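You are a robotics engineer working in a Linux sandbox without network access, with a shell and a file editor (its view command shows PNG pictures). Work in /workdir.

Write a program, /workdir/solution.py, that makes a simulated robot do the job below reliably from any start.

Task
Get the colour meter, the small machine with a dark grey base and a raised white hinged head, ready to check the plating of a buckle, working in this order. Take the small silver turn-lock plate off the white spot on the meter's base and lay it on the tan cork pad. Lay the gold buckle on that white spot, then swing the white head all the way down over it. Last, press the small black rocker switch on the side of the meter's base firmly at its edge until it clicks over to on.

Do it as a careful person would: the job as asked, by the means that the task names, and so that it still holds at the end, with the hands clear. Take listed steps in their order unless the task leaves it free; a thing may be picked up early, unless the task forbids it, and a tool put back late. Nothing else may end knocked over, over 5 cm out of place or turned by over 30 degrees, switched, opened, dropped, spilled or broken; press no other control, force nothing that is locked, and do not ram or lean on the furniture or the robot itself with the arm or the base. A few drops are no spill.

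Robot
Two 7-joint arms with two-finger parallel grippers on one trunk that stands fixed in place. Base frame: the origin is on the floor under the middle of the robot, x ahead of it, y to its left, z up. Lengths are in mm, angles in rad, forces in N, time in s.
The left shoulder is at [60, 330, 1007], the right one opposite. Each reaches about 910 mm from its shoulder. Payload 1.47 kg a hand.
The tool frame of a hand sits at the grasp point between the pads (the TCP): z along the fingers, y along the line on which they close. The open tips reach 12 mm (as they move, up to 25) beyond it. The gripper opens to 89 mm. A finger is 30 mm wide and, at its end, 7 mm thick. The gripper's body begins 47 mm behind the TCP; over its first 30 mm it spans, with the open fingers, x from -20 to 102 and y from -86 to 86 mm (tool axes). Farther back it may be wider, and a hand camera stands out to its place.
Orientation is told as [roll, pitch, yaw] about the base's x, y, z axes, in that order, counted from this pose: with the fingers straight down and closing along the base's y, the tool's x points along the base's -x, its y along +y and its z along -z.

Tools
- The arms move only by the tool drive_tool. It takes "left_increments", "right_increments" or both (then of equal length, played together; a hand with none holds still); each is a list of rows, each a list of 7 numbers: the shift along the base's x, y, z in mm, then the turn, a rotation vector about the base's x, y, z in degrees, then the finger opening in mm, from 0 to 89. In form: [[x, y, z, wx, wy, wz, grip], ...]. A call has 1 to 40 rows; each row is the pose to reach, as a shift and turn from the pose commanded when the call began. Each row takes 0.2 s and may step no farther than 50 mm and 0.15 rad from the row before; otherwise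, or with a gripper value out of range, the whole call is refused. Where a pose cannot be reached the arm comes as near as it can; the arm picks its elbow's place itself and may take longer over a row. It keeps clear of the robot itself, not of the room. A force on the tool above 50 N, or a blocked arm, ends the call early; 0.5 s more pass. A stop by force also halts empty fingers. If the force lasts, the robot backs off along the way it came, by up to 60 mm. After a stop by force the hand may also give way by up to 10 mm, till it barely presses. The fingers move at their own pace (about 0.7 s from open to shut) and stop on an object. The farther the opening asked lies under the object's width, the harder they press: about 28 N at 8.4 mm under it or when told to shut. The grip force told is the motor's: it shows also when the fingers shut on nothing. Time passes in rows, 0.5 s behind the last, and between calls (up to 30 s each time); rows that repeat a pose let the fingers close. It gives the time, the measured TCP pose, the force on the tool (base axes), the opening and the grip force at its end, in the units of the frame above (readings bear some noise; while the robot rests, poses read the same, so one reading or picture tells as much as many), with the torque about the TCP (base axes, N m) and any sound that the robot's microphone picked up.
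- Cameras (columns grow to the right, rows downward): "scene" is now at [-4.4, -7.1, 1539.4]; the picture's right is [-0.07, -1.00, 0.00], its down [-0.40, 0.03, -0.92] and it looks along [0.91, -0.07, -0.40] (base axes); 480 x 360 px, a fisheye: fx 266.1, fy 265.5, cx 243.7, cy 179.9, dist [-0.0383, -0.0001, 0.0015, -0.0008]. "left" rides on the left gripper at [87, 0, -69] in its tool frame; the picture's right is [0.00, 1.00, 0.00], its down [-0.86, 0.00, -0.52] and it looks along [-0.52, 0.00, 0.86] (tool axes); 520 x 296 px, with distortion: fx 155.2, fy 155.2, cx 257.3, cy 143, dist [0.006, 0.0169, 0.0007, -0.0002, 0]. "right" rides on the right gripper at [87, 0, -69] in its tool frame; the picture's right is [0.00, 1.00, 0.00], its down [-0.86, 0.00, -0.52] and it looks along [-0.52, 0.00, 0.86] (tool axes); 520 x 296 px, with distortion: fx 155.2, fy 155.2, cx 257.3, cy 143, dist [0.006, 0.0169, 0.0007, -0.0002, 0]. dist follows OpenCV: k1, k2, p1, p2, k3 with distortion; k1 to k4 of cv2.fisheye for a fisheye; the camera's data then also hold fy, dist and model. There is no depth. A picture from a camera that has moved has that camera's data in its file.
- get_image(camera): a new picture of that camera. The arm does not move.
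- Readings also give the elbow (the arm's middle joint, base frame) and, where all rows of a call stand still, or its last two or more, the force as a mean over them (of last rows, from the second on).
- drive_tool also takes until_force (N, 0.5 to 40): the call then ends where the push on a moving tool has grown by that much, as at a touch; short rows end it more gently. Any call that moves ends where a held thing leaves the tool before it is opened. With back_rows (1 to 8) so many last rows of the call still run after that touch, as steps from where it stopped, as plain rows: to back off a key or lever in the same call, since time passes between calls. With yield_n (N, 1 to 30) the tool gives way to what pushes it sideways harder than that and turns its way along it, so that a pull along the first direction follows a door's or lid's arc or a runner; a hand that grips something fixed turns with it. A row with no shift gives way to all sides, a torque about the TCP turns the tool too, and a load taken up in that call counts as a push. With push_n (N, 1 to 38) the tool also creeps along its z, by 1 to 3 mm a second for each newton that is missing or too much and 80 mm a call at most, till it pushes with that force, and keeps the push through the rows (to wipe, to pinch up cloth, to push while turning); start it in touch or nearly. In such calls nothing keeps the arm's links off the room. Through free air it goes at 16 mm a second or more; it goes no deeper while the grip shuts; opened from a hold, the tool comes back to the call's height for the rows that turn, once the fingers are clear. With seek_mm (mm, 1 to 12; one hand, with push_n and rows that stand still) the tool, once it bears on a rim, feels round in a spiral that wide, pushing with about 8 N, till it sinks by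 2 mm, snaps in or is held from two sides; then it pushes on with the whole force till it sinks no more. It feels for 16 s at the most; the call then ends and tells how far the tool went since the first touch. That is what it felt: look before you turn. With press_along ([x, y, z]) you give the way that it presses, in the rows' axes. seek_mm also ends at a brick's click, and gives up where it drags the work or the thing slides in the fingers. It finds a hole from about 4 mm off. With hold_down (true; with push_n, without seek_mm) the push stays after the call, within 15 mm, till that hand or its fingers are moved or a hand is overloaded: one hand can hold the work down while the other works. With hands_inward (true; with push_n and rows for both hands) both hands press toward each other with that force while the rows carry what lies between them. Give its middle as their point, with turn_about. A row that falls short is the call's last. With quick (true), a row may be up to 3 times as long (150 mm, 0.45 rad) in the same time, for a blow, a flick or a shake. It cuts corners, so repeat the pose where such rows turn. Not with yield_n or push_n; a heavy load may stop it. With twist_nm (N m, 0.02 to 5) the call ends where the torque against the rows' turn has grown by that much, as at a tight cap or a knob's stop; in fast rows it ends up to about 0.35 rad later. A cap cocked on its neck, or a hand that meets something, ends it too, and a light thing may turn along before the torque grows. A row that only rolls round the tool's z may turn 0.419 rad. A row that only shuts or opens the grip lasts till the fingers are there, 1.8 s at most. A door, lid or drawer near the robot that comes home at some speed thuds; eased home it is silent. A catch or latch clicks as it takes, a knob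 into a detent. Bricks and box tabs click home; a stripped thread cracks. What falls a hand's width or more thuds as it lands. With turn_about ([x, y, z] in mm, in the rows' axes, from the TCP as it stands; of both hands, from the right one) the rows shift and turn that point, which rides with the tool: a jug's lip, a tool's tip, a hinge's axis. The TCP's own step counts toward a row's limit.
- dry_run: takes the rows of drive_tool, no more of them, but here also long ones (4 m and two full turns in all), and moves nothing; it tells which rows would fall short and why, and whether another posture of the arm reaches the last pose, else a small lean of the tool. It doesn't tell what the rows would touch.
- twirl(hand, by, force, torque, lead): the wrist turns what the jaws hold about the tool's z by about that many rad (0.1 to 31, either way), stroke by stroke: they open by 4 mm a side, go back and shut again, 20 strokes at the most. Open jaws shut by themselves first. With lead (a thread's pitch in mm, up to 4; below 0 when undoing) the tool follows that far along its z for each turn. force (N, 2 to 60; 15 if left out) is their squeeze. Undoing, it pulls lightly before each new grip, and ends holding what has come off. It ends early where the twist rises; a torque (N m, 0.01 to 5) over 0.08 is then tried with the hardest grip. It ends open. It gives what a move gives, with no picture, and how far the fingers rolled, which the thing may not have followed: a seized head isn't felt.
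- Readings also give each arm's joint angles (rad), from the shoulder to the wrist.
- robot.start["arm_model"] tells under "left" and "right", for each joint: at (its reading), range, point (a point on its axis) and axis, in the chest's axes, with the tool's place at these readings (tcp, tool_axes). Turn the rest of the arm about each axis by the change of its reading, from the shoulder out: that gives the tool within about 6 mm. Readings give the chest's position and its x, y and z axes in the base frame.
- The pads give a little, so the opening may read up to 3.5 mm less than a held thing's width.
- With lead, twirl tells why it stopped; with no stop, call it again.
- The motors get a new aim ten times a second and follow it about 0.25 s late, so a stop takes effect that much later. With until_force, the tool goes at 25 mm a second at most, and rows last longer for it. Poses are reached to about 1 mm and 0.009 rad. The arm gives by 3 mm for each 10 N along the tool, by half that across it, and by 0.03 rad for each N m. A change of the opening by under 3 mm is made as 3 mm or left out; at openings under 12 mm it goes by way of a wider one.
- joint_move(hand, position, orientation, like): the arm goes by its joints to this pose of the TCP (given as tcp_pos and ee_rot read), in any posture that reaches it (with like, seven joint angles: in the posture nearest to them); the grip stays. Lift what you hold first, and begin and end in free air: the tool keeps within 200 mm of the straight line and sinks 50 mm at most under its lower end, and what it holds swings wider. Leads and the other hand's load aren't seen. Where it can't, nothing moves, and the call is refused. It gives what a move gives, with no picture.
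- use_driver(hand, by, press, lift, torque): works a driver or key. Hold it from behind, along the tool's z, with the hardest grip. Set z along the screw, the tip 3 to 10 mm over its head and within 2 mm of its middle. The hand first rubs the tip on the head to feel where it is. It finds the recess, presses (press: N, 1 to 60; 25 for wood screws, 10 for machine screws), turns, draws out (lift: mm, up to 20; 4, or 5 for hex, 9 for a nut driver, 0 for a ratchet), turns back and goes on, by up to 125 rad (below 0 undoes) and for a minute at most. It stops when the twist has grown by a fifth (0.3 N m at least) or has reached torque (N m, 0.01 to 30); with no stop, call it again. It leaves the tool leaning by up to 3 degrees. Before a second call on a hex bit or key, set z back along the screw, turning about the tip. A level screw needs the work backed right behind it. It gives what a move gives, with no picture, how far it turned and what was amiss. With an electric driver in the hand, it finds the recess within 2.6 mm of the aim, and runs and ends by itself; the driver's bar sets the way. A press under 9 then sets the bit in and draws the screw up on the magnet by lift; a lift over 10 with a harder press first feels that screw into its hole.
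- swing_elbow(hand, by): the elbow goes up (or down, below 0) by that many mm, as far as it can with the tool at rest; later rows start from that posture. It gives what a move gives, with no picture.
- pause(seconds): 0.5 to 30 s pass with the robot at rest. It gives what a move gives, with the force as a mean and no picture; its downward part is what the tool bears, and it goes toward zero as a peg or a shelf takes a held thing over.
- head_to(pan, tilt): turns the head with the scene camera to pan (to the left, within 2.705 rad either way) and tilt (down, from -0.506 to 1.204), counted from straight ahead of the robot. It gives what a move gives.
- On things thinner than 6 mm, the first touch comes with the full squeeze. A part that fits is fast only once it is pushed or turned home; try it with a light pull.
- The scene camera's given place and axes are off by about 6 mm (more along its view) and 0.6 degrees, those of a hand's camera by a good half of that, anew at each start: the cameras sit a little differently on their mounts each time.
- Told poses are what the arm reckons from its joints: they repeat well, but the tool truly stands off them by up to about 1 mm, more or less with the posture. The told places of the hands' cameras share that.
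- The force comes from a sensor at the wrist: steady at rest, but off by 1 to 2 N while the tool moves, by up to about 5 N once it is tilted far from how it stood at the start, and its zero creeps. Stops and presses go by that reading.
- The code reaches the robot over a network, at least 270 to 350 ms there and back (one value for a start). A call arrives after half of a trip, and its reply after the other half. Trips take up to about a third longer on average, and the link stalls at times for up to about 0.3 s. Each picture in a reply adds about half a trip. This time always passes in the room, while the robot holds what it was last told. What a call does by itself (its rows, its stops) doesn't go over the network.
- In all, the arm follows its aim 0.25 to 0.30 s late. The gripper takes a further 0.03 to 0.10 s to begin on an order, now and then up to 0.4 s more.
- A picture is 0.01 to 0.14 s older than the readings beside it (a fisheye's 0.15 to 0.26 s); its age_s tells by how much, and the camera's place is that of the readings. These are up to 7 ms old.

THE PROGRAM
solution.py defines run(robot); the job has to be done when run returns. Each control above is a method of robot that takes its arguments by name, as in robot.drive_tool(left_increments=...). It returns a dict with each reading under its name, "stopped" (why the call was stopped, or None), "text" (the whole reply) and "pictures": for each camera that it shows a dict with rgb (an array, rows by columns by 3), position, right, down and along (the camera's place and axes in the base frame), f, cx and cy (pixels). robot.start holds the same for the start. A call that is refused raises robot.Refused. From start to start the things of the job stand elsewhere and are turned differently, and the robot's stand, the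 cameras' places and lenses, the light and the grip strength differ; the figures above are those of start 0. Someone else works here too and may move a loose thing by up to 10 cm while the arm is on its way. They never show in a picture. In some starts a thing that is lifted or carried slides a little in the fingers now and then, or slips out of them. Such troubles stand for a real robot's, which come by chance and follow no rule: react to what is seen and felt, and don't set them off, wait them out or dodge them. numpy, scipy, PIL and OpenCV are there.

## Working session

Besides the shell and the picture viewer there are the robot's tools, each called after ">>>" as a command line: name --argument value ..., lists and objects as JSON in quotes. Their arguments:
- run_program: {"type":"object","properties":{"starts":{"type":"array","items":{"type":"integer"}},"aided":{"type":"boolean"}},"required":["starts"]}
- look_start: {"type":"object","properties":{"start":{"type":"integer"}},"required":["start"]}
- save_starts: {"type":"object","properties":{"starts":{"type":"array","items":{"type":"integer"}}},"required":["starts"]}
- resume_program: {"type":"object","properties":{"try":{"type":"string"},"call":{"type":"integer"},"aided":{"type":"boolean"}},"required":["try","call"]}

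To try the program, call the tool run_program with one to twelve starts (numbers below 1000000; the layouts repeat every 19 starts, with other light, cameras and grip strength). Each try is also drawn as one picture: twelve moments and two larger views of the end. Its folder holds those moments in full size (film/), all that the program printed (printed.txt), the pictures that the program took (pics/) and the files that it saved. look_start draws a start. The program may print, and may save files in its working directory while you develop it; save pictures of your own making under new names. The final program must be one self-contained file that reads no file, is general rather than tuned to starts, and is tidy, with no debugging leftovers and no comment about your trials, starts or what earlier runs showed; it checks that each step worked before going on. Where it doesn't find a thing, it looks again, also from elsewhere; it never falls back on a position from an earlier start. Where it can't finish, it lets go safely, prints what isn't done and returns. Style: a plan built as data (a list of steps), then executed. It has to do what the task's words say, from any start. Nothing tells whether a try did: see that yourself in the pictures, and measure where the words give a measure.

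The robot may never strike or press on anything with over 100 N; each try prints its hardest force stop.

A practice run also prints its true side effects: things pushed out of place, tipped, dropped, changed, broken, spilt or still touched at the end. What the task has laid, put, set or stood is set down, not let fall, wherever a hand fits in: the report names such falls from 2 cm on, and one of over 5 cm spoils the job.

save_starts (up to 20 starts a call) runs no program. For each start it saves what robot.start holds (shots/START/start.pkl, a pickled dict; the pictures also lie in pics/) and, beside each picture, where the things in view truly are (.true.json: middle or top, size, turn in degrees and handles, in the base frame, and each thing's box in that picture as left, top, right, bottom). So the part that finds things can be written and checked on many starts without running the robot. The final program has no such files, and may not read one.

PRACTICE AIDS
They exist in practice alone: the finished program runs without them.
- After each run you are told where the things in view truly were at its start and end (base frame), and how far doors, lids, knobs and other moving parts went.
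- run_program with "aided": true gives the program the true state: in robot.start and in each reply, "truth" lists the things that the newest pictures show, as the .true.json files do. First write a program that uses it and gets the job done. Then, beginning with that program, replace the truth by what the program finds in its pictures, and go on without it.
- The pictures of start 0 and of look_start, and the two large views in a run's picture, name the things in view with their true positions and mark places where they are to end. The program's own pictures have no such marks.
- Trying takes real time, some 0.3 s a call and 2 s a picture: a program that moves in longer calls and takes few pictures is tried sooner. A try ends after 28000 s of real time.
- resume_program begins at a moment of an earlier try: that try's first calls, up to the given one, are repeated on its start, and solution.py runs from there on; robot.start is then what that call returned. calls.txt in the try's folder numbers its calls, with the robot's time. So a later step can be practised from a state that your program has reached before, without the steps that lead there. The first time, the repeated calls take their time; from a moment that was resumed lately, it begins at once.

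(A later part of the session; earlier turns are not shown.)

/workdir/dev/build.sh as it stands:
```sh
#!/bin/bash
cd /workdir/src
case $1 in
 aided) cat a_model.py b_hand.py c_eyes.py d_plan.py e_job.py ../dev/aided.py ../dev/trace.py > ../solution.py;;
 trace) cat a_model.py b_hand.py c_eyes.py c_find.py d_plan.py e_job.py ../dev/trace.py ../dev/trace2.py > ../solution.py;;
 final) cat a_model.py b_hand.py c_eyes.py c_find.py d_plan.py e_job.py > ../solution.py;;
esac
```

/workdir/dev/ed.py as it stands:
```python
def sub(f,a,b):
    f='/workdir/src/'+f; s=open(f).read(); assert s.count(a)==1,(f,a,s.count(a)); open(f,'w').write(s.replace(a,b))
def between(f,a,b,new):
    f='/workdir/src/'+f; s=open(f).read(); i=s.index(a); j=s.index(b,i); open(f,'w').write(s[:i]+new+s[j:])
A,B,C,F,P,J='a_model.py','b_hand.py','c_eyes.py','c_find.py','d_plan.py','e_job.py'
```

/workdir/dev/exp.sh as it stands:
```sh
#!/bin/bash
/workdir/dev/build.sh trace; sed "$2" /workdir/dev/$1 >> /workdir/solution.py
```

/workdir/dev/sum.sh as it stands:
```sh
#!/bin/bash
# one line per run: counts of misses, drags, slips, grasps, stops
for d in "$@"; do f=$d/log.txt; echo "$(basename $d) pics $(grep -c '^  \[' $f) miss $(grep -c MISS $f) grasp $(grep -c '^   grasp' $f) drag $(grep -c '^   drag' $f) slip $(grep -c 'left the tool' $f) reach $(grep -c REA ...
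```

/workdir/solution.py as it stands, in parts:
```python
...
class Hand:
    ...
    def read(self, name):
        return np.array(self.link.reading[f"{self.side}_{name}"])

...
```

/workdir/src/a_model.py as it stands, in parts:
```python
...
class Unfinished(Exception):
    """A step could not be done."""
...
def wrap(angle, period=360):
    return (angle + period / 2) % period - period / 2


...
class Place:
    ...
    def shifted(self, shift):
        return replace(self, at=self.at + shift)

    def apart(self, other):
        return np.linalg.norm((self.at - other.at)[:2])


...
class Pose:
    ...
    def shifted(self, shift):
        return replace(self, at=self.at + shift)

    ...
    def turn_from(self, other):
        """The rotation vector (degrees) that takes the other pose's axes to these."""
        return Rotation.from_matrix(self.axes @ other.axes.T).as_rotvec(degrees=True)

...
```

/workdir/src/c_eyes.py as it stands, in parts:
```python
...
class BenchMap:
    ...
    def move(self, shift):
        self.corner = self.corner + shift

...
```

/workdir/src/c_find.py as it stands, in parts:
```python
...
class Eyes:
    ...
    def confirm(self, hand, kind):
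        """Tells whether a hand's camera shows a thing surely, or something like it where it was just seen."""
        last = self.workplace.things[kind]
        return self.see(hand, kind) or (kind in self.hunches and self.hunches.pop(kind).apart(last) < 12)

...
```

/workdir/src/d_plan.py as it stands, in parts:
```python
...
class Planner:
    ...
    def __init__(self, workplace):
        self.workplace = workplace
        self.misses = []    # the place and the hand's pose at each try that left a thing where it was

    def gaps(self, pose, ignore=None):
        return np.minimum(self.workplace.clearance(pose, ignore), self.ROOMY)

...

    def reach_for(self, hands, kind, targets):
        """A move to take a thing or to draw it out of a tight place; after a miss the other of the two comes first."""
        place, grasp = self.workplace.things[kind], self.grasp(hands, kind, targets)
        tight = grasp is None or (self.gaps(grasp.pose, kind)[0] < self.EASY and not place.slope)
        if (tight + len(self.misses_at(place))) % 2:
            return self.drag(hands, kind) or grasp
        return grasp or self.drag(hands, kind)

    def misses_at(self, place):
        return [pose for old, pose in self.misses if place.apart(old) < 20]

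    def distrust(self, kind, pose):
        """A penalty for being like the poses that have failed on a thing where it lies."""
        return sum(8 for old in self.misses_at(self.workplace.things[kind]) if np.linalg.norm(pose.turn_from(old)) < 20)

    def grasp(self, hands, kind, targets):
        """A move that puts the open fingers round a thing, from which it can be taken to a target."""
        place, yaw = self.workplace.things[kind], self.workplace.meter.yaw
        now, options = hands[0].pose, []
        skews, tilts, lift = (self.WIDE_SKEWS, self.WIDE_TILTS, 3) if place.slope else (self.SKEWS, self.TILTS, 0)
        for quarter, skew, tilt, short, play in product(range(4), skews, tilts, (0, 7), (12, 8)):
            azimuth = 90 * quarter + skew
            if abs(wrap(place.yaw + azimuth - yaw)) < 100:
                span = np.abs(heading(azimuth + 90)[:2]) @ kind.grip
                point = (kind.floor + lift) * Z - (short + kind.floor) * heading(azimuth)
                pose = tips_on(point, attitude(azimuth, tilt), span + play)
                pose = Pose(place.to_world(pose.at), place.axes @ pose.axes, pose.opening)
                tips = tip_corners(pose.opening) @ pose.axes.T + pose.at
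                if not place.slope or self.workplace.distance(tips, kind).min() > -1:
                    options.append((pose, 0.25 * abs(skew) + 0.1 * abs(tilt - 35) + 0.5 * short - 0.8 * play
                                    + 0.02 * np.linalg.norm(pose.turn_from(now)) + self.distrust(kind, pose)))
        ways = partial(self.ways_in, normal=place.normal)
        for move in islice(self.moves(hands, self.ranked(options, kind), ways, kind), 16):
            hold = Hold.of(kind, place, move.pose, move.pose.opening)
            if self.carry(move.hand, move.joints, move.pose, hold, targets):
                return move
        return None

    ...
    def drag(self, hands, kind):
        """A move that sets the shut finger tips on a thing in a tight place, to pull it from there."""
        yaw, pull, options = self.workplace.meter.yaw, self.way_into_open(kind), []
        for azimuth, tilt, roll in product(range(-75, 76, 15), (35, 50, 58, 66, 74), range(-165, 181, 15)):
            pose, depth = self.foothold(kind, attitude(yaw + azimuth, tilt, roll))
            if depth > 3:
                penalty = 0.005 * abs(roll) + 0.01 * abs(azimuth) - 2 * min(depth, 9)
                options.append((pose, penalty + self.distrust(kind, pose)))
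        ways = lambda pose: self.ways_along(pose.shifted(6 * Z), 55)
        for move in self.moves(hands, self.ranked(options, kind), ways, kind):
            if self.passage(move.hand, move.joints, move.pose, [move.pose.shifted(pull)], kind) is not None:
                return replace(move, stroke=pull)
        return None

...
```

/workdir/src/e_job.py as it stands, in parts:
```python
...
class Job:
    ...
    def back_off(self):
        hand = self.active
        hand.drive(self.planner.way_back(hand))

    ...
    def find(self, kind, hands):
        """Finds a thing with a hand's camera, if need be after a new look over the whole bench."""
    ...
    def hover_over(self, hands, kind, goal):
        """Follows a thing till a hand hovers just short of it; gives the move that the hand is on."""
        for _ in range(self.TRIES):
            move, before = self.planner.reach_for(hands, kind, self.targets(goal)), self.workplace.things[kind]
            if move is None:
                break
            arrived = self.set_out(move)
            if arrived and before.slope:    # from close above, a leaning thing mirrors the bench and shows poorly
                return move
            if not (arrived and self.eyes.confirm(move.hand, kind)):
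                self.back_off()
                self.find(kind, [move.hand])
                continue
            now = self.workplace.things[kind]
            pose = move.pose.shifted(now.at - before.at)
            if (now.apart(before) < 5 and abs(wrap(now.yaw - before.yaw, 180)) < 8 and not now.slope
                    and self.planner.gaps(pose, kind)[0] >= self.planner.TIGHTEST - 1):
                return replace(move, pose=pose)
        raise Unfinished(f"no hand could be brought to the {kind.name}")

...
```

>>> run_program --starts '[94,95,96,97,98,99,100,101,102,103]'

```text
start 94: the program ran to its end; ended at 180 s after 71 calls; force stops 0; side effects: none; picture: runs/034_start94/film.png
truly, at the start (base frame, mm): turn-lock plate middle [685.0, 50.0, 1033.0], turned -90.0 degrees; cork pad middle [735.0, -176.0, 1004.0], turned 19.0 degrees; buckle middle [659.0, 464.0, 1002.0], turned 36.0 degrees; colour meter stage top [685.0, 50.0, 1025.0], turned -180.0 degrees; colour meter head middle [751.0, 50.0, 1148.0], turned to 64.5 degrees (shut 0.0, open 65.0)
truly, at the end (base frame, mm): turn-lock plate middle [731.0, -177.0, 1016.0], turned -87.0 degrees; cork pad middle [735.0, -176.0, 1004.0], turned 19.0 degrees; buckle middle [684.0, 50.0, 1027.0], turned 2.0 degrees; colour meter stage top [685.0, 51.0, 1025.0], turned -180.0 degrees; colour meter head middle [712.0, 51.0, 1077.0], turned to 2.0 degrees (shut 0.0, open 65.0); colour meter switch middle [730.0, -25.0, 1013.0], turned to 7.0 degrees (shut -7.0, open 7.0)
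truly, parts that move: colour meter head turns from 0 (shut) to 65 (open) degrees: 64.5 at the start, 2 to 64.5 on the way, 2 at the end; colour meter switch turns from -7 (shut) to 7 (open) degrees: -7 at the start, -7 to 7 on the way, 7 at the end; counting scale pan slides from -2 (shut) to 12 (open) mm: 0.5 at the start, 0.5 to 0.5 on the way, 0.5 at the end; counting scale tare key slides from 0 (shut) to 2 (open) mm: -0 at the start, -0 to -0 on the way, -0 at the end; sample key slides from 0 (shut) to 2 (open) mm: -0 at the start, -0 to -0 on the way, -0 at the end

start 95: the program ran to its end; ended at 179 s after 69 calls; force stops 0; side effects: none; picture: runs/034_start95/film.png
truly, at the start (base frame, mm): turn-lock plate middle [735.0, 50.0, 1033.0], turned -90.0 degrees; cork pad middle [872.0, -211.0, 1004.0], turned 59.0 degrees; buckle middle [657.0, 418.0, 1002.0], turned -70.0 degrees; colour meter stage top [735.0, 50.0, 1025.0], turned -180.0 degrees; colour meter head middle [801.0, 50.0, 1148.0], turned to 64.5 degrees (shut 0.0, open 65.0)
truly, at the end (base frame, mm): turn-lock plate middle [868.0, -211.0, 1016.0], turned -89.0 degrees; cork pad middle [872.0, -211.0, 1004.0], turned 59.0 degrees; buckle middle [733.0, 50.0, 1027.0], turned -89.0 degrees; colour meter stage top [735.0, 50.0, 1025.0], turned -180.0 degrees; colour meter head middle [762.0, 50.0, 1077.0], turned to 1.9 degrees (shut 0.0, open 65.0); colour meter switch middle [780.0, -26.0, 1013.0], turned to 7.0 degrees (shut -7.0, open 7.0)
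truly, parts that move: colour meter head turns from 0 (shut) to 65 (open) degrees: 64.5 at the start, 1.9 to 64.5 on the way, 1.9 at the end; counting scale tare key slides from 0 (shut) to 2 (open) mm: -0 at the start, -0 to -0 on the way, -0 at the end; colour meter switch turns from -7 (shut) to 7 (open) degrees: -7 at the start, -7 to 7 on the way, 7 at the end; counting scale pan slides from -2 (shut) to 12 (open) mm: 0.5 at the start, 0.5 to 0.5 on the way, 0.5 at the end; sample key slides from 0 (shut) to 2 (open) mm: -0 at the start, -0 to -0 on the way, -0 at the end

start 96: the program ran to its end; ended at 183 s after 73 calls; force stops 0; side effects: none; picture: runs/034_start96/film.png
truly, at the start (base frame, mm): turn-lock plate middle [585.0, -50.0, 1033.0], turned -90.0 degrees; cork pad middle [520.0, -382.0, 1004.0], turned 103.0 degrees; buckle middle [683.0, 333.0, 1002.0], turned 75.0 degrees; colour meter stage top [585.0, -50.0, 1025.0], turned 180.0 degrees; colour meter head middle [651.0, -50.0, 1148.0], turned to 64.5 degrees (shut 0.0, open 65.0)
truly, at the end (base frame, mm): turn-lock plate middle [523.0, -381.0, 1016.0], turned -102.0 degrees; cork pad middle [520.0, -382.0, 1004.0], turned 103.0 degrees; buckle middle [584.0, -51.0, 1027.0], turned 1.0 degrees; colour meter head middle [611.0, -50.0, 1077.0], turned to 2.0 degrees (shut 0.0, open 65.0); colour meter switch middle [630.0, -126.0, 1013.0], turned to 7.0 degrees (shut -7.0, open 7.0); order sheet middle [650.0, -630.0, 1000.0], its own corners [[530.0, -767.0, 1000.0], [739.0, -789.0, 1000.0], [770.0, -493.0, 1000.0], [561.0, -471.0, 1000.0]], 100% lying open; counting scale middle [680.0, 570.0, 1040.0], turned -90.0 degrees; counting scale pan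 middle [708.0, 570.0, 1099.0], slid to 0.5 (shut -2.0, open 12.0)
truly, parts that move: colour meter head turns from 0 (shut) to 65 (open) degrees: 64.5 at the start, 2 to 64.5 on the way, 2 at the end; sample key slides from 0 (shut) to 2 (open) mm: -0 at the start, -0 to -0 on the way, -0 at the end; counting scale tare key slides from 0 (shut) to 2 (open) mm: -0 at the start, -0 to -0 on the way, -0 at the end; counting scale pan slides from -2 (shut) to 12 (open) mm: 0.5 at the start, 0.5 to 0.5 on the way, 0.5 at the end; colour meter switch turns from -7 (shut) to 7 (open) degrees: -7 at the start, -7 to 7 on the way, 7 at the end

start 97: the program ran to its end; ended at 173 s after 69 calls; force stops 0; side effects: none; picture: runs/034_start97/film.png
truly, at the start (base frame, mm): turn-lock plate middle [635.0, 50.0, 1033.0], turned -90.0 degrees; cork pad middle [723.0, -112.0, 1004.0], turned 105.0 degrees; buckle middle [533.0, 200.0, 1002.0], turned -23.0 degrees; colour meter stage top [635.0, 50.0, 1025.0], turned 180.0 degrees; colour meter head middle [701.0, 50.0, 1148.0], turned to 64.5 degrees (shut 0.0, open 65.0)
truly, at the end (base frame, mm): turn-lock plate middle [723.0, -116.0, 1016.0], turned -91.0 degrees; cork pad middle [723.0, -112.0, 1004.0], turned 105.0 degrees; buckle middle [632.0, 49.0, 1027.0], turned -39.0 degrees; colour meter head middle [662.0, 51.0, 1077.0], turned to 2.0 degrees (shut 0.0, open 65.0); colour meter switch middle [680.0, -25.0, 1013.0], turned to 7.0 degrees (shut -7.0, open 7.0)
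truly, parts that move: colour meter head turns from 0 (shut) to 65 (open) degrees: 64.5 at the start, 2 to 64.5 on the way, 2 at the end; counting scale tare key slides from 0 (shut) to 2 (open) mm: -0 at the start, -0 to -0 on the way, -0 at the end; sample key slides from 0 (shut) to 2 (open) mm: -0 at the start, -0 to -0 on the way, -0 at the end; colour meter switch turns from -7 (shut) to 7 (open) degrees: -7 at the start, -7 to 7 on the way, 7 at the end

start 98: the program ran to its end; ended at 178 s after 80 calls; force stops 0; side effects: none; picture: runs/034_start98/film.png
truly, at the start (base frame, mm): turn-lock plate middle [735.0, 50.0, 1033.0], turned -90.0 degrees; cork pad middle [772.0, -286.0, 1004.0], turned 69.0 degrees; buckle middle [611.0, 164.0, 1002.0], turned -163.0 degrees; colour meter stage top [735.0, 50.0, 1025.0], turned 180.0 degrees; colour meter head middle [801.0, 50.0, 1148.0], turned to 64.5 degrees (shut 0.0, open 65.0)
truly, at the end (base frame, mm): turn-lock plate middle [774.0, -287.0, 1016.0], turned -91.0 degrees; cork pad middle [772.0, -286.0, 1004.0], turned 69.0 degrees; buckle middle [731.0, 49.0, 1027.0], turned 180.0 degrees; colour meter head middle [762.0, 50.0, 1077.0], turned to 1.9 degrees (shut 0.0, open 65.0); colour meter switch middle [780.0, -26.0, 1013.0], turned to 7.0 degrees (shut -7.0, open 7.0)
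truly, parts that move: colour meter head turns from 0 (shut) to 65 (open) degrees: 64.5 at the start, 1.9 to 64.5 on the way, 1.9 at the end; counting scale tare key slides from 0 (shut) to 2 (open) mm: -0 at the start, -0 to -0 on the way, -0 at the end; sample key slides from 0 (shut) to 2 (open) mm: -0 at the start, -0 to -0 on the way, -0 at the end; colour meter switch turns from -7 (shut) to 7 (open) degrees: -7 at the start, -7 to 7 on the way, 7 at the end

start 99: the program ran to its end; ended at 236 s after 89 calls; force stops 0; side effects: none; picture: runs/034_start99/film.png
truly, at the start (base frame, mm): turn-lock plate middle [685.0, 100.0, 1033.0], turned -90.0 degrees; cork pad middle [675.0, -172.0, 1004.0], turned -152.0 degrees; buckle middle [750.0, 217.0, 1002.0], turned -119.0 degrees; colour meter stage top [685.0, 100.0, 1025.0], turned -180.0 degrees; colour meter head middle [751.0, 100.0, 1148.0], turned to 64.5 degrees (shut 0.0, open 65.0)
truly, at the end (base frame, mm): turn-lock plate middle [675.0, -172.0, 1016.0], turned -91.0 degrees; cork pad middle [675.0, -172.0, 1004.0], turned -153.0 degrees; buckle middle [682.0, 101.0, 1027.0], turned -116.0 degrees; colour meter head middle [712.0, 101.0, 1077.0], turned to 1.8 degrees (shut 0.0, open 65.0); colour meter switch middle [730.0, 25.0, 1013.0], turned to 7.0 degrees (shut -7.0, open 7.0)
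truly, parts that move: colour meter head turns from 0 (shut) to 65 (open) degrees: 64.5 at the start, 1.8 to 64.5 on the way, 1.8 at the end; sample key slides from 0 (shut) to 2 (open) mm: -0 at the start, -0 to -0 on the way, -0 at the end; colour meter switch turns from -7 (shut) to 7 (open) degrees: -7 at the start, -7 to 7 on the way, 7 at the end; counting scale tare key slides from 0 (shut) to 2 (open) mm: -0 at the start, -0 to -0 on the way, -0 at the end

start 100: the program ran to its end; ended at 167 s after 67 calls; force stops 0; side effects: none; picture: runs/034_start100/film.png
truly, at the start (base frame, mm): turn-lock plate middle [635.0, 100.0, 1033.0], turned -90.0 degrees; cork pad middle [581.0, -88.0, 1004.0], turned -88.0 degrees; buckle middle [680.0, 232.0, 1002.0], turned 136.0 degrees; colour meter stage top [635.0, 100.0, 1025.0], turned -180.0 degrees; colour meter head middle [701.0, 100.0, 1148.0], turned to 64.5 degrees (shut 0.0, open 65.0)
truly, at the end (base frame, mm): turn-lock plate middle [580.0, -91.0, 1016.0], turned -90.0 degrees; cork pad middle [581.0, -88.0, 1004.0], turned -89.0 degrees; buckle middle [632.0, 98.0, 1027.0], turned 150.0 degrees; colour meter head middle [662.0, 100.0, 1077.0], turned to 1.9 degrees (shut 0.0, open 65.0); colour meter switch middle [680.0, 24.0, 1013.0], turned to 7.0 degrees (shut -7.0, open 7.0)
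truly, parts that move: colour meter head turns from 0 (shut) to 65 (open) degrees: 64.5 at the start, 1.9 to 64.5 on the way, 1.9 at the end; counting scale tare key slides from 0 (shut) to 2 (open) mm: -0 at the start, -0 to -0 on the way, -0 at the end; sample key slides from 0 (shut) to 2 (open) mm: -0 at the start, -0 to -0 on the way, -0 at the end; colour meter switch turns from -7 (shut) to 7 (open) degrees: -7 at the start, -7 to 7 on the way, 7 at the end

start 101: the program ran to its end; ended at 227 s after 88 calls; force stops 0; side effects: none; picture: runs/034_start101/film.png
truly, at the start (base frame, mm): turn-lock plate middle [685.0, 100.0, 1033.0], turned -90.0 degrees; cork pad middle [599.0, -115.0, 1004.0], turned -18.0 degrees; buckle middle [684.0, 497.0, 1002.0], turned -10.0 degrees; colour meter stage top [685.0, 100.0, 1025.0], turned -180.0 degrees; colour meter head middle [751.0, 100.0, 1148.0], turned to 64.5 degrees (shut 0.0, open 65.0)
truly, at the end (base frame, mm): turn-lock plate middle [598.0, -117.0, 1016.0], turned -150.0 degrees; cork pad middle [599.0, -115.0, 1004.0], turned -18.0 degrees; buckle middle [682.0, 99.0, 1027.0], turned -90.0 degrees; colour meter stage top [685.0, 100.0, 1025.0], turned -180.0 degrees; colour meter head middle [712.0, 100.0, 1077.0], turned to 1.8 degrees (shut 0.0, open 65.0); colour meter switch middle [730.0, 24.0, 1013.0], turned to 7.0 degrees (shut -7.0, open 7.0)
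truly, parts that move: colour meter head turns from 0 (shut) to 65 (open) degrees: 64.5 at the start, 1.8 to 64.5 on the way, 1.8 at the end; colour meter switch turns from -7 (shut) to 7 (open) degrees: -7 at the start, -7 to 7 on the way, 7 at the end; counting scale pan slides from -2 (shut) to 12 (open) mm: 0.5 at the start, 0.5 to 0.5 on the way, 0.5 at the end; counting scale tare key slides from 0 (shut) to 2 (open) mm: -0 at the start, -0 to -0 on the way, -0 at the end; sample key slides from 0 (shut) to 2 (open) mm: -0 at the start, -0 to -0 on the way, -0 at the end

start 102: the program ran to its end; ended at 241 s after 92 calls; force stops 0; side effects: none; picture: runs/034_start102/film.png
truly, at the start (base frame, mm): turn-lock plate middle [735.0, 100.0, 1033.0], turned -90.0 degrees; cork pad middle [699.0, -157.0, 1004.0], turned -138.0 degrees; buckle middle [695.0, 449.0, 1002.0], turned 53.0 degrees; colour meter stage top [735.0, 100.0, 1025.0], turned 180.0 degrees; colour meter head middle [801.0, 100.0, 1148.0], turned to 64.5 degrees (shut 0.0, open 65.0)
truly, at the end (base frame, mm): turn-lock plate middle [702.0, -156.0, 1016.0], turned -93.0 degrees; cork pad middle [699.0, -157.0, 1004.0], turned -138.0 degrees; buckle middle [731.0, 101.0, 1027.0], turned 50.0 degrees; colour meter head middle [762.0, 100.0, 1077.0], turned to 2.0 degrees (shut 0.0, open 65.0); colour meter switch middle [780.0, 24.0, 1013.0], turned to 7.0 degrees (shut -7.0, open 7.0)
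truly, parts that move: colour meter head turns from 0 (shut) to 65 (open) degrees: 64.5 at the start, 2 to 64.5 on the way, 2 at the end; colour meter switch turns from -7 (shut) to 7 (open) degrees: -7 at the start, -7 to 7 on the way, 7 at the end; counting scale pan slides from -2 (shut) to 12 (open) mm: 0.5 at the start, 0.5 to 0.5 on the way, 0.5 at the end; counting scale tare key slides from 0 (shut) to 2 (open) mm: -0 at the start, -0 to -0 on the way, -0 at the end; sample key slides from 0 (shut) to 2 (open) mm: -0 at the start, -0 to -0 on the way, -0 at the end

start 103: the program ran to its end; ended at 337 s after 121 calls; force stops 0; side effects: none; picture: runs/034_start103/film.png
truly, at the start (base frame, mm): turn-lock plate middle [685.0, 100.0, 1033.0], turned -90.0 degrees; cork pad middle [632.0, -61.0, 1004.0], turned -176.0 degrees; buckle middle [584.0, 499.0, 1002.0], turned 135.0 degrees; colour meter stage top [685.0, 100.0, 1025.0], turned -180.0 degrees; colour meter head middle [751.0, 100.0, 1148.0], turned to 64.5 degrees (shut 0.0, open 65.0)
truly, at the end (base frame, mm): turn-lock plate middle [630.0, -66.0, 1016.0], turned -93.0 degrees; cork pad middle [632.0, -61.0, 1004.0], turned -176.0 degrees; buckle middle [684.0, 104.0, 1027.0], turned 91.0 degrees; colour meter stage top [685.0, 105.0, 1025.0], turned -179.0 degrees; colour meter head middle [711.0, 105.0, 1077.0], turned to 1.9 degrees (shut 0.0, open 65.0); colour meter switch middle [731.0, 30.0, 1013.0], turned to 7.0 degrees (shut -7.0, open 7.0)
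truly, parts that move: colour meter head turns from 0 (shut) to 65 (open) degrees: 64.5 at the start, 1.9 to 64.5 on the way, 1.9 at the end; colour meter switch turns from -7 (shut) to 7 (open) degrees: -7 at the start, -7 to 7 on the way, 7 at the end; counting scale tare key slides from 0 (shut) to 2 (open) mm: -0 at the start, -0 to -0 on the way, -0 at the end; sample key slides from 0 (shut) to 2 (open) mm: -0 at the start, -0 to -0 on the way, -0 at the end; counting scale pan slides from -2 (shut) to 12 (open) mm: 0.5 at the start, 0.5 to 0.5 on the way, 0.5 at the end
```

```bash
cd /workdir; dev/sum.sh runs/034*; cut -c1-170 runs/034_start103/log.txt; tail -22 runs/034_start103/trace.txt | sed 's/q=\[[^]]*\]//' | cut -c1-190
```

```text
034_start100 pics 20 miss 0 grasp 2 drag 0 slip 0 reach 0 tilt 0 done 6 
034_start101 pics 28 miss 3 grasp 4 drag 0 slip 1 reach 0 tilt 0 done 6 
034_start102 pics 30 miss 6 grasp 5 drag 1 slip 0 reach 0 tilt 0 done 6 
034_start103 pics 40 miss 5 grasp 12 drag 5 slip 0 reach 0 tilt 0 done 6 
034_start94 pics 22 miss 1 grasp 2 drag 0 slip 0 reach 0 tilt 0 done 6 
034_start95 pics 21 miss 1 grasp 2 drag 0 slip 0 reach 0 tilt 0 done 6 
034_start96 pics 23 miss 3 grasp 2 drag 0 slip 0 reach 0 tilt 0 done 6 
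034_start97 pics 21 miss 1 grasp 2 drag 0 slip 0 reach 0 tilt 0 done 6 
034_start98 pics 27 miss 3 grasp 3 drag 0 slip 1 reach 0 tilt 0 done 6 
034_start99 pics 28 miss 5 grasp 4 drag 1 slip 0 reach 0 tilt 0 done 6 
  [1] t=6.7  meter: 0.68 at [ 680  116 1025] 0 | rk pad: 0.90 at [ -51 -161  -25] 5 | buckle: 0.44 at [-97 400 -25] -51 (4.0s)
Done: find the meter, the pad and the buckle.
  [2] t=18.1 mount right [-0.6  0.2 -4.4] (0.1s)
  [2] t=18.1 right  meter: 0.75 at [ 684   99 1026] -0 (0.5s)
  [3] t=18.1 right rk pad: 0.77 at [ -50 -164  -25] 3 (0.3s)
  [4] t=18.1 right  plate: 1.28 at [1 0 0] 90 (0.8s)
   grasp right  az -0 tilt 35 roll -0 w 33 way 1 gaps [14. 25.] 0.3s
  [5] t=23.0 right  plate: 1.39 at [4 1 0] 92 (0.8s)
  [6] t=36.2 right rk pad: 0.89 at [ -52 -164  -25] 4 (0.3s)
  [7] t=36.2 right  plate: 0.89 at [ 70 -31   0] 80 (0.8s)
   grasp right posture+3 az 73 tilt 41 roll -0 w 24 way 1 gaps [10. 25.] 0.6s
  [8] t=56.8 right  plate: 0.90 at [ 71 -24   0] 82 (0.7s)
   grasp right  az 68 tilt 41 roll -0 w 27 way 1 gaps [ 5. 25.] 0.4s
   drag right  az 75 tilt 74 roll 150 w 0 way 1 gaps [14. 25.] 1.1s
  [9] t=66.4 right  plate: 0.96 at [ 65 -26   0] 81 (0.7s)
   grasp right  az 74 tilt 41 roll -0 w 24 way 1 gaps [ 6. 25.] 0.5s
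  [10] t=74.3 right  plate: 1.03 at [ 70 -23   0] 83 (0.7s)
   grasp right  az 69 tilt 41 roll -0 w 27 way 1 gaps [ 4. 25.] 0.4s
   drag right  az 75 tilt 74 roll 150 w 0 way 1 gaps [14. 25.] 1.2s
  [11] t=83.2 right  plate: 0.84 at [ 68 -19   0] 78 (0.6s)
   grasp right  az 71 tilt 41 roll -0 w 20 way 1 gaps [ 3. 25.] 0.4s
   drag right  az 45 tilt 66 roll 165 w 0 way 1 gaps [14. 25.] 1.0s
  [12] t=88.5 right  plate: 1.32 at [ 66 -26   0] 80 (0.7s)
   grasp right  az 73 tilt 41 roll -0 w 24 way 1 gaps [ 6. 25.] 0.5s
  [13] t=96.8 right  plate: 0.96 at [ 70 -24   0] 81 (0.7s)
  [14] t=102.6 MISS right cork pad: none (0.2s)
  [15] t=102.6 right  plate: 1.19 at [ 70 -22   0] 81 (0.8s)
   grasp NONE 0.3s
   drag right  az 75 tilt 74 roll 150 w 0 way 1 gaps [14. 25.] 1.2s
  [16] t=112.3 right  plate: 0.98 at [ 66 -21   0] 82 (0.8s)
  [17] t=129.2 MISS right cork pad: none (0.2s)
  [18] t=129.2 MISS right  plate: 0.68 at [16  1  0] 71 (2.0s)
  [19] t=145.1 right  plate: 1.09 at [ 8 -1  0] 83 (0.8s)
   grasp right  az -21 tilt 41 roll -0 w 35 way 1 gaps [14. 25.] 0.4s
   drag right  az 30 tilt 66 roll -180 w 0 way 1 gaps [14. 25.] 1.1s
  [20] t=154.4 right  plate: 1.09 at [5 3 0] 84 (0.7s)
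  [21] t=167.6 MISS right rk pad: 0.38 at [ -32 -156  -25] 6 (0.2s)
  [22] t=167.6 right  plate: 0.99 at [2 5 0] 83 (0.7s)
   grasp right  az -21 tilt 41 roll -0 w 35 way 1 gaps [14. 25.] 0.5s
  [23] t=176.2 right  plate: 1.25 at [ 9 -2  0] 86 (0.8s)
   grasp right  az -4 tilt 38 roll -0 w 33 way 1 gaps [14. 25.] 0.3s
  [24] t=179.5 right  plate: 1.25 at [6 1 0] 87 (0.8s)
  [24] t=188.9 felt -1.0 -> 1000.4 (0.0s)
  [25] t=192.0 right rk pad: 0.80 at [ -53 -161  -25] 4 (0.3s)
  [26] t=201.0 right rk pad: 0.81 at [ -49 -161  -25] 3 (0.3s)
  [27] t=201.0 right  plate: 0.89 at [ -51 -166  -17] 87 (0.9s)
Done: lay the turn-lock plate on the cork pad.
  [28] t=213.4 mount left [ 5.4 -0.  -6.7] (0.1s)
  [28] t=213.4 left  meter: 0.88 at [ 684  103 1025] 1 (0.4s)
  [29] t=213.4 MISS left buckle: none (0.1s)
  [30] t=229.2 left buckle: 0.96 at [-99 396 -25] 134 (0.6s)
   grasp left posture-3 az 44 tilt 35 roll -0 w 57 way 1 gaps [12. 25.] 0.3s
  [31] t=243.9 left buckle: 0.97 at [-97 395 -25] 137 (0.6s)
  [31] t=252.4 felt 0.3 -> 1000.7 (0.0s)
  [32] t=258.0 left  meter: 0.81 at [ 684  104 1026] 0 (0.3s)
  [33] t=265.9 left  meter: 0.77 at [ 683  103 1026] 0 (0.4s)
  [34] t=265.9 left buckle: 1.02 at [-1 -1  0] 91 (0.7s)
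Done: lay the buckle on the white spot.
  [35] t=294.4 head 1.5 true None (0.1s)
Done: swing the head down over the buckle.
  [36] t=303.8 right  meter: 0.58 at [ 685  103 1026] 1 (0.3s)
  !! 324.7 drive_tool right stopped in row 19 (right hand): the force on the tool changed by as much as was asked; the commanded pose now lies on the row's line, as far a
Done: press the rocker switch on.
Done: take the hands clear.
262.3 drive_tool left n=1 uf= p=[680.5, 103.2, 1055.0] r=[-0.002, -0.614, 0.014] F=[0.2, 0.5, 0.4] w=44.8   
263.8 drive_tool left n=2 uf= p=[680.6, 103.2, 1055.0] r=[-0.002, -0.614, 0.014] F=[0.3, 0.3, 0.1] w=58.9   
265.9 drive_tool left n=5 uf= p=[611.1, 102.8, 1130.6] r=[-0.002, -0.616, 0.014] F=[0.2, 0.3, 0.0] w=58.9   
272.2 drive_tool left n=16 uf= p=[650.9, 103.2, 1269.8] r=[-0.955, 0.003, 1.576] F=[0.1, 0.4, -0.2] w=40.0   
275.1 drive_tool left n=10 uf=5 p=[688.3, 103.6, 1243.6] r=[-0.964, 0.002, 1.576] F=[-0.1, 0.4, 0.0] w=40.0   
276.5 drive_tool left n=2 uf= p=[688.6, 103.4, 1241.9] r=[-0.962, 0.0, 1.576] F=[0.0, 0.2, -2.8] w=14.4   
285.0 drive_tool left n=23 uf=12 p=[599.1, 102.9, 1111.5] r=[-0.962, 0.002, 1.576] F=[-0.1, 0.5, -2.1] w=14.4   
290.5 drive_tool left n=28 uf=4 p=[599.4, 102.0, 1077.8] r=[-0.963, 0.0, 1.581] F=[1.5, 0.0, 0.8] w=14.4   stopped in row 23 (left hand): the force on the tool changed by as much as was aske
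292.9 drive_tool left n=2 uf= p=[598.4, 103.0, 1076.9] r=[-0.954, 0.0, 1.581] F=[0.3, 0.5, 0.0] w=40.3   
294.4 drive_tool left n=3 uf= p=[549.5, 103.1, 1110.4] r=[-0.954, 0.0, 1.581] F=[0.4, 0.5, -0.6] w=40.3   
298.8 drive_tool left n=14 uf= p=[379.2, 329.5, 1181.0] r=[-0.009, -0.529, 0.433] F=[0.0, 0.2, -0.3] w=40.3   
303.8 drive_tool right n=17 uf= p=[589.4, 20.7, 1127.1] r=[-0.002, -0.613, 0.265] F=[-0.4, 0.5, 0.7] w=60.0   
309.9 drive_tool right n=18 uf= p=[380.5, -330.1, 1179.4] r=[0.002, -0.525, -0.431] F=[0.4, 0.5, 0.4] w=60.0   
311.9 joint_move right n= uf= p=[380.7, -330.5, 1179.9] r=[-0.004, -0.523, -0.435] F=[0.5, 0.3, 0.5] w=60.0   
318.0 drive_tool right n=26 uf= p=[720.9, -13.2, 1057.9] r=[-0.452, 0.77, -2.958] F=[-0.7, 0.5, 1.4] w=0.0   
320.0 drive_tool right n=6 uf=3 p=[720.6, -2.8, 1032.8] r=[-0.449, 0.777, -2.955] F=[-0.7, 0.4, 1.4] w=0.0   
324.7 drive_tool right n=20 uf=5 p=[721.4, 10.5, 1036.7] r=[-0.445, 0.773, -2.95] F=[-0.6, -0.2, 1.5] w=0.0  click stopped in row 19 (right hand): the force on the tool changed by as much as
325.7 drive_tool right n=1 uf= p=[719.0, -1.0, 1032.8] r=[-0.464, 0.778, -2.957] F=[-1.0, 1.2, 1.7] w=0.0   
327.2 drive_tool right n=3 uf= p=[722.7, -16.1, 1056.6] r=[-0.452, 0.775, -2.95] F=[-0.8, 0.4, 1.4] w=0.0   
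333.3 drive_tool right n=26 uf= p=[380.3, -330.2, 1179.6] r=[0.01, -0.526, -0.445] F=[0.5, 0.5, 0.4] w=0.0   
335.4 joint_move left n= uf= p=[279.6, 500.0, 1179.7] r=[0.004, -0.173, 1.049] F=[0.6, 0.2, -0.2] w=40.3   
337.0 joint_move right n= uf= p=[279.7, -499.8, 1180.6] r=[0.003, -0.171, -1.053] F=[0.5, 0.1, 0.0] w=0.0   
```

```bash
cd /workdir; awk '$1>20 && $1<170' runs/034_start103/trace.txt | sed 's/q=\[[^]]*\]//; s/drive_tool //; s/stopped in row \([0-9]*\).*/STOP\1/; s/right //' | cut -c1-130; cat dev/mont.py | head -20
```

```text
23.0 n=2 uf= p=[659.7, 98.6, 1095.2] r=[0.0, -0.609, -0.01] F=[-0.1, 0.4, 0.9] w=32.8   
26.7 n=2 uf=3 p=[681.7, 100.1, 1068.4] r=[-0.002, -0.616, -0.009] F=[-0.4, 0.8, 0.8] w=32.8   
29.8 n=10 uf=3 p=[682.1, 100.2, 1054.1] r=[-0.002, -0.616, -0.002] F=[-0.3, 0.6, 1.8] w=32.8   STOP10
30.9 n=1 uf= p=[681.8, 100.1, 1054.8] r=[-0.002, -0.614, 0.0] F=[-0.2, 0.7, 0.8] w=32.8   
32.5 n=2 uf= p=[682.0, 100.0, 1055.0] r=[-0.002, -0.616, 0.0] F=[-0.2, 0.7, 0.9] w=0.0   
34.2 n=2 uf= p=[681.9, 100.0, 1055.0] r=[-0.002, -0.616, 0.0] F=[0.0, 0.6, 0.9] w=32.8   
36.2 n=5 uf= p=[612.4, 100.3, 1130.7] r=[0.0, -0.616, -0.002] F=[-0.1, 0.8, 0.9] w=32.8   
44.0 n=21 uf= p=[379.9, -329.7, 1178.9] r=[0.004, -0.52, -0.433] F=[0.0, 0.6, 0.2] w=32.8   
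51.0 joint_move n= uf= p=[380.0, -330.0, 1179.6] r=[0.004, -0.525, 0.435] F=[-0.4, 0.5, 0.7] w=32.8   
56.8 n=21 uf= p=[739.9, 23.3, 1082.7] r=[-0.009, -0.712, 1.278] F=[-1.0, -0.1, 1.1] w=24.0   
66.4 n=26 uf= p=[734.8, -7.9, 1072.5] r=[-1.052, 0.981, -2.966] F=[-1.3, -0.6, 1.8] w=0.0   
74.3 n=26 uf= p=[736.9, 28.1, 1080.0] r=[0.0, -0.714, 1.288] F=[-0.6, 0.1, 1.1] w=24.0   
83.2 n=26 uf= p=[732.8, -6.3, 1073.5] r=[-1.052, 0.984, -2.96] F=[-1.5, -0.7, 1.9] w=0.0   
88.5 n=5 uf= p=[695.5, 26.9, 1082.6] r=[-0.527, 1.077, -2.939] F=[-1.0, 0.2, 1.7] w=0.0   
96.8 n=25 uf= p=[736.7, 27.9, 1080.9] r=[0.007, -0.714, 1.271] F=[-1.0, -0.1, 1.0] w=24.0   
100.5 n=2 uf=3 p=[744.2, 56.2, 1064.0] r=[0.006, -0.705, 1.271] F=[-1.0, 0.4, 0.8] w=24.0   STOP2
102.6 n=5 uf= p=[724.0, -11.7, 1139.5] r=[0.003, -0.705, 1.273] F=[-0.7, 0.0, 1.2] w=24.0   
112.3 n=26 uf= p=[733.7, -5.4, 1073.5] r=[-1.049, 0.986, -2.965] F=[-1.3, -0.4, 1.6] w=0.0   
116.6 n=3 uf=3 p=[742.3, 46.3, 1057.2] r=[-1.049, 0.984, -2.956] F=[-1.6, -0.5, 1.9] w=0.0   
118.8 n=9 uf=3 p=[742.5, 46.1, 1051.0] r=[-1.05, 0.985, -2.958] F=[-1.0, -0.1, 2.8] w=0.0   STOP7
125.3 n=28 uf= p=[678.1, 67.8, 1051.1] r=[-1.05, 0.986, -2.96] F=[-0.4, -0.7, 4.1] w=0.0   
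127.2 n=1 uf= p=[676.7, 62.1, 1059.4] r=[-1.051, 0.981, -2.958] F=[-1.2, -0.4, 1.7] w=0.0   
129.2 n=5 uf= p=[658.2, -5.0, 1133.4] r=[-1.049, 0.981, -2.956] F=[-1.2, -0.4, 1.4] w=0.0   
138.8 n=26 uf= p=[380.2, -330.6, 1180.4] r=[0.0, -0.525, -0.44] F=[0.4, 0.6, 0.2] w=0.0   
139.8 joint_move n= uf= p=[380.3, -329.7, 1180.5] r=[0.0, -0.525, -0.439] F=[0.5, 0.2, 0.6] w=0.0   
145.1 n=21 uf= p=[640.4, 99.3, 1126.6] r=[0.0, -0.605, 0.0] F=[0.2, 0.9, 0.5] w=60.0   
154.4 n=27 uf= p=[625.1, 59.7, 1082.0] r=[-0.002, 1.15, -2.622] F=[-0.4, 0.7, 1.4] w=0.0   
158.7 n=3 uf=3 p=[667.8, 88.4, 1058.7] r=[0.002, 1.15, -2.618] F=[-0.2, 0.7, 1.7] w=0.0   
160.9 n=9 uf=3 p=[667.5, 88.4, 1052.9] r=[0.002, 1.15, -2.618] F=[-0.3, 0.9, 2.4] w=0.0   STOP7
164.4 n=13 uf= p=[664.5, 89.5, 1052.9] r=[0.003, 1.152, -2.618] F=[0.2, 0.8, 4.2] w=0.0   
165.5 n=1 uf= p=[659.5, 86.0, 1059.1] r=[0.003, 1.149, -2.618] F=[-1.2, 0.9, 1.9] w=0.0   
167.6 n=5 uf= p=[598.1, 51.3, 1135.3] r=[0.0, 1.15, -2.62] F=[-0.7, 0.7, 1.5] w=0.0   
import sys,cv2,numpy as np,pickle
run=sys.argv[1]; o=[]
for n in sys.argv[2:]:
    if n.endswith('.png'): im=cv2.imread(f'{run}/pics/{n}')
    else: im=pickle.load(open(f'{run}/{n}.pkl','rb'))['pic']['rgb'][...,::-1]
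    if im.shape[0]==296: im=im[::-1,::-1]
    else: im=cv2.resize(im,(395,296))
    t=np.zeros((296,520,3),np.uint8); t[:,:im.shape[1]]=im; cv2.putText(t,n,(3,290),0,.5,(0,255,0),1); o.append(t)
while len(o)%3: o.append(o[0]*0)
cv2.imwrite('/workdir/pics/z.png',np.vstack([np.hstack(o[i:i+3]) for i in range(0,len(o),3)]))
```

```bash
cd /workdir/dev; cat > /tmp/e2.py <<'E'
import sys; sys.path.insert(0,'/workdir/dev')
from ed import *
between(P,"    def reach_for","    def grasp",'''    def reach_for(self, hands, kind, targets):
        """A move to take a thing or to draw it out of a tight place; after a miss the other of the two comes first."""
        place = self.workplace.things[kind]
        self.misses = [(old, pose) for old, pose in self.misses if place.apart(old) < 20]
        grasp = self.grasp(hands, kind, targets)
        tight = grasp is None or (self.gaps(grasp.pose, kind)[0] < self.EASY and not place.slope)
        if (tight + len(self.misses)) % 2:
            return self.drag(hands, kind) or grasp
        return grasp or self.drag(hands, kind)

    def distrust(self, pose):
        """A penalty for being like the poses that have missed."""
        return sum(8 for _, old in self.misses if np.linalg.norm(pose.turn_from(old)) < 20)

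    def corrected(self, move, kind, before):
        """A move set right for where a thing is now seen, or None if that calls for a new one."""
        now = self.workplace.things[kind]
        if now.slope or now.apart(before) > 8 or abs(wrap(now.yaw - before.yaw, 180)) > 8:
            return None
        pose = move.pose.shifted(now.at - before.at)
        needed = min(self.gaps(move.pose, kind)[0], self.EASY) - 1
        return replace(move, pose=pose) if self.gaps(pose, kind)[0] >= needed else None

''')
sub(P,"np.linalg.norm(pose.turn_from(now)) + self.distrust(kind, pose)","np.linalg.norm(pose.turn_from(now)) + self.distrust(pose)")
sub(P,"penalty + self.distrust(kind, pose)","penalty + self.distrust(pose)")
sub(P,"# the place and the hand's pose at each try that left a thing where it was","# the thing's place and the hand's pose at each try that left it where it was")
between(J,"            if not (arrived and self.eyes.confirm","        raise Unfinished(f\"no hand","""            if not (arrived and self.eyes.confirm(move.hand, kind)):
                self.back_off()
                self.find(kind, [move.hand])
            elif move := self.planner.corrected(move, kind, before):
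                return move
""")
E
python3 /tmp/e2.py; grep -n "misses_at" ../src/* *.py; cat deep.py exp.sh; cd ..; for n in 99 102; do sed -n '3,24p' runs/034_start$n/log.txt | cut -c1-110; echo; done
```

```text
_lay, _done = Job.lay, []
def _push_deep(self, kind, goal):
    if _done: return _lay(self, kind, goal)
    _done.append(1); w = self.workplace
    rng = np.random.default_rng(int(abs(sum(self.link.robot.start['left_tcp_pos'])) * 100))
    hands = self.hands_for(w.meter.at, w.things[PAD].at)
    self.view_meter(hands); self.find(PAD, hands); self.find(PLATE, hands)
    now = w.things[PLATE]
    if w.meter.to_local(now.at)[0] < 20:
        for _ in range(5):
            deep = Place(w.meter.to_world((rng.uniform(58, 90), rng.uniform(-25, 25), 0)), now.yaw); w.things[PLATE] = deep
            self.planner.way_into_open = lambda k: (now.at - deep.at) * [1, 1, 0]
            m = self.planner.drag(self.hands_for(deep.at), PLATE); del self.planner.way_into_open
            w.things[PLATE] = now
            if m is None: continue
            p = m.pose.shifted(m.stroke)
            mv = next(self.planner.moves([m.hand], [p], lambda q: self.planner.ways_along(q.shifted(6 * Z), 55), PLATE), None)
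            if mv is None: continue
            self.set_out(mv); h = mv.hand; h.feel(p.shifted(6 * Z), 3, 25); h.feel(p.shifted(-10 * Z), 3)
            h.drive([h.pose.shifted(-m.stroke * q) for q in (0, 0, 0, 0, 0, 0, 1)], 4, push_n=3, press_along=[0, 0, -1]); h.drive([h.pose.shifted(6 * Z)]); h.drive(m.way[::-1])
            print('PUSHED to', w.meter.to_local(deep.at).round()); break
    return _lay(self, kind, goal)
PLAN = [PLAN[0], ("plate", _push_deep, (PLATE, PAD))]
#!/bin/bash
/workdir/dev/build.sh trace; sed "$2" /workdir/dev/$1 >> /workdir/solution.py
  [2] t=19.4 mount right [ 2.1  3.  -2.4] (0.1s)
  [2] t=19.4 right  meter: 0.77 at [ 684  100 1025] 0 (0.5s)
  [3] t=19.4 right rk pad: 0.60 at [ -10 -272  -25] 28 (0.2s)
  [4] t=19.4 right  plate: 1.30 at [1 0 0] 91 (0.9s)
   grasp right  az 1 tilt 35 roll -0 w 33 way 1 gaps [14. 25.] 0.4s
  [5] t=25.2 MISS right  plate: 0.80 at [75 -1  0] 90 (1.7s)
  [6] t=29.5 MISS right  plate: 0.68 at [37 -9  0] 90 (1.6s)
  [7] t=33.5 MISS right  plate: 0.79 at [74  0  0] 90 (1.9s)
  [8] t=37.2 right  plate: 0.86 at [75  0  0] 90 (0.7s)
   grasp NONE 0.3s
   drag right posture-3 az 75 tilt 74 roll 165 w 0 way 1 gaps [14. 25.] 1.1s
  [9] t=52.0 right  plate: 1.10 at [74  1  0] 89 (0.7s)
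  [10] t=68.5 MISS right rk pad: 0.03 at [  78 -181  -25] 38 (0.2s)
  [11] t=68.5 MISS right  plate: 0.69 at [12  0  0] 79 (1.8s)
  [12] t=79.9 right  plate: 1.28 at [2 1 0] 91 (0.8s)
   grasp right  az 1 tilt 35 roll -0 w 33 way 1 gaps [14. 25.] 0.3s
  [13] t=82.9 right  plate: 1.39 at [1 1 0] 89 (0.8s)
  [13] t=91.8 felt -0.3 -> 999.8 (0.0s)
  [14] t=95.8 right rk pad: 0.82 at [  -7 -272  -25] 28 (0.3s)
  [15] t=105.0 right rk pad: 0.87 at [  -4 -271  -25] 29 (0.3s)
  [16] t=105.0 right  plate: 0.98 at [  -8 -272  -17] 90 (0.8s)
Done: lay the turn-lock plate on the cork pad.

  [2] t=18.5 mount right [ 2.2  2.3 -0.4] (0.1s)
  [2] t=18.5 right  meter: 0.74 at [ 735   99 1025] -0 (0.5s)
  [3] t=18.5 MISS right rk pad: 0.08 at [  24 -137  -25] 90 (0.3s)
  [4] t=24.1 right rk pad: 0.90 at [ -32 -255  -25] 42 (0.3s)
  [5] t=24.1 right  plate: 0.92 at [-62 -64   0] 91 (1.6s)
   grasp right  az 1 tilt 35 roll -0 w 33 way 1 gaps [14. 25.] 0.3s
  [6] t=30.4 right  plate: 0.94 at [3 0 0] 93 (0.8s)
   grasp right  az 3 tilt 35 roll -0 w 33 way 1 gaps [14. 25.] 0.3s
  [7] t=33.6 MISS right  plate: 0.81 at [67 -9  0] 88 (1.9s)
  [8] t=38.6 MISS right  plate: 0.71 at [ 56 -18   0] 59 (1.8s)
  [9] t=43.1 right  plate: 0.90 at [ 59 -10   0] 92 (0.7s)
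   grasp NONE 0.2s
   drag right posture-3 az 60 tilt 74 roll 165 w 0 way 1 gaps [14. 25.] 1.1s
  [10] t=58.6 right  plate: 0.95 at [ 61 -10   0] 89 (0.6s)
  [11] t=74.0 MISS right rk pad: 0.03 at [  -9 -135  -25] 77 (0.2s)
  [12] t=74.0 MISS right  plate: 0.73 at [18 -3  0] 87 (2.0s)
  [13] t=83.6 right  plate: 1.11 at [ 7 -2  0] 96 (0.7s)
   grasp right  az 6 tilt 38 roll -0 w 33 way 1 gaps [14. 25.] 0.3s
  [14] t=87.1 right  plate: 1.18 at [ 7 -2  0] 97 (0.7s)
  [14] t=96.2 felt -0.2 -> 1000.1 (0.0s)
  [15] t=100.0 right rk pad: 0.90 at [ -32 -255  -25] 42 (0.2s)
  [16] t=108.8 right rk pad: 0.83 at [ -30 -255  -25] 42 (0.3s)
```

```bash
cd /workdir/dev; ./build.sh trace; python3 -c "import ast;ast.parse(open('../solution.py').read())"
```

```text
(no output)
```

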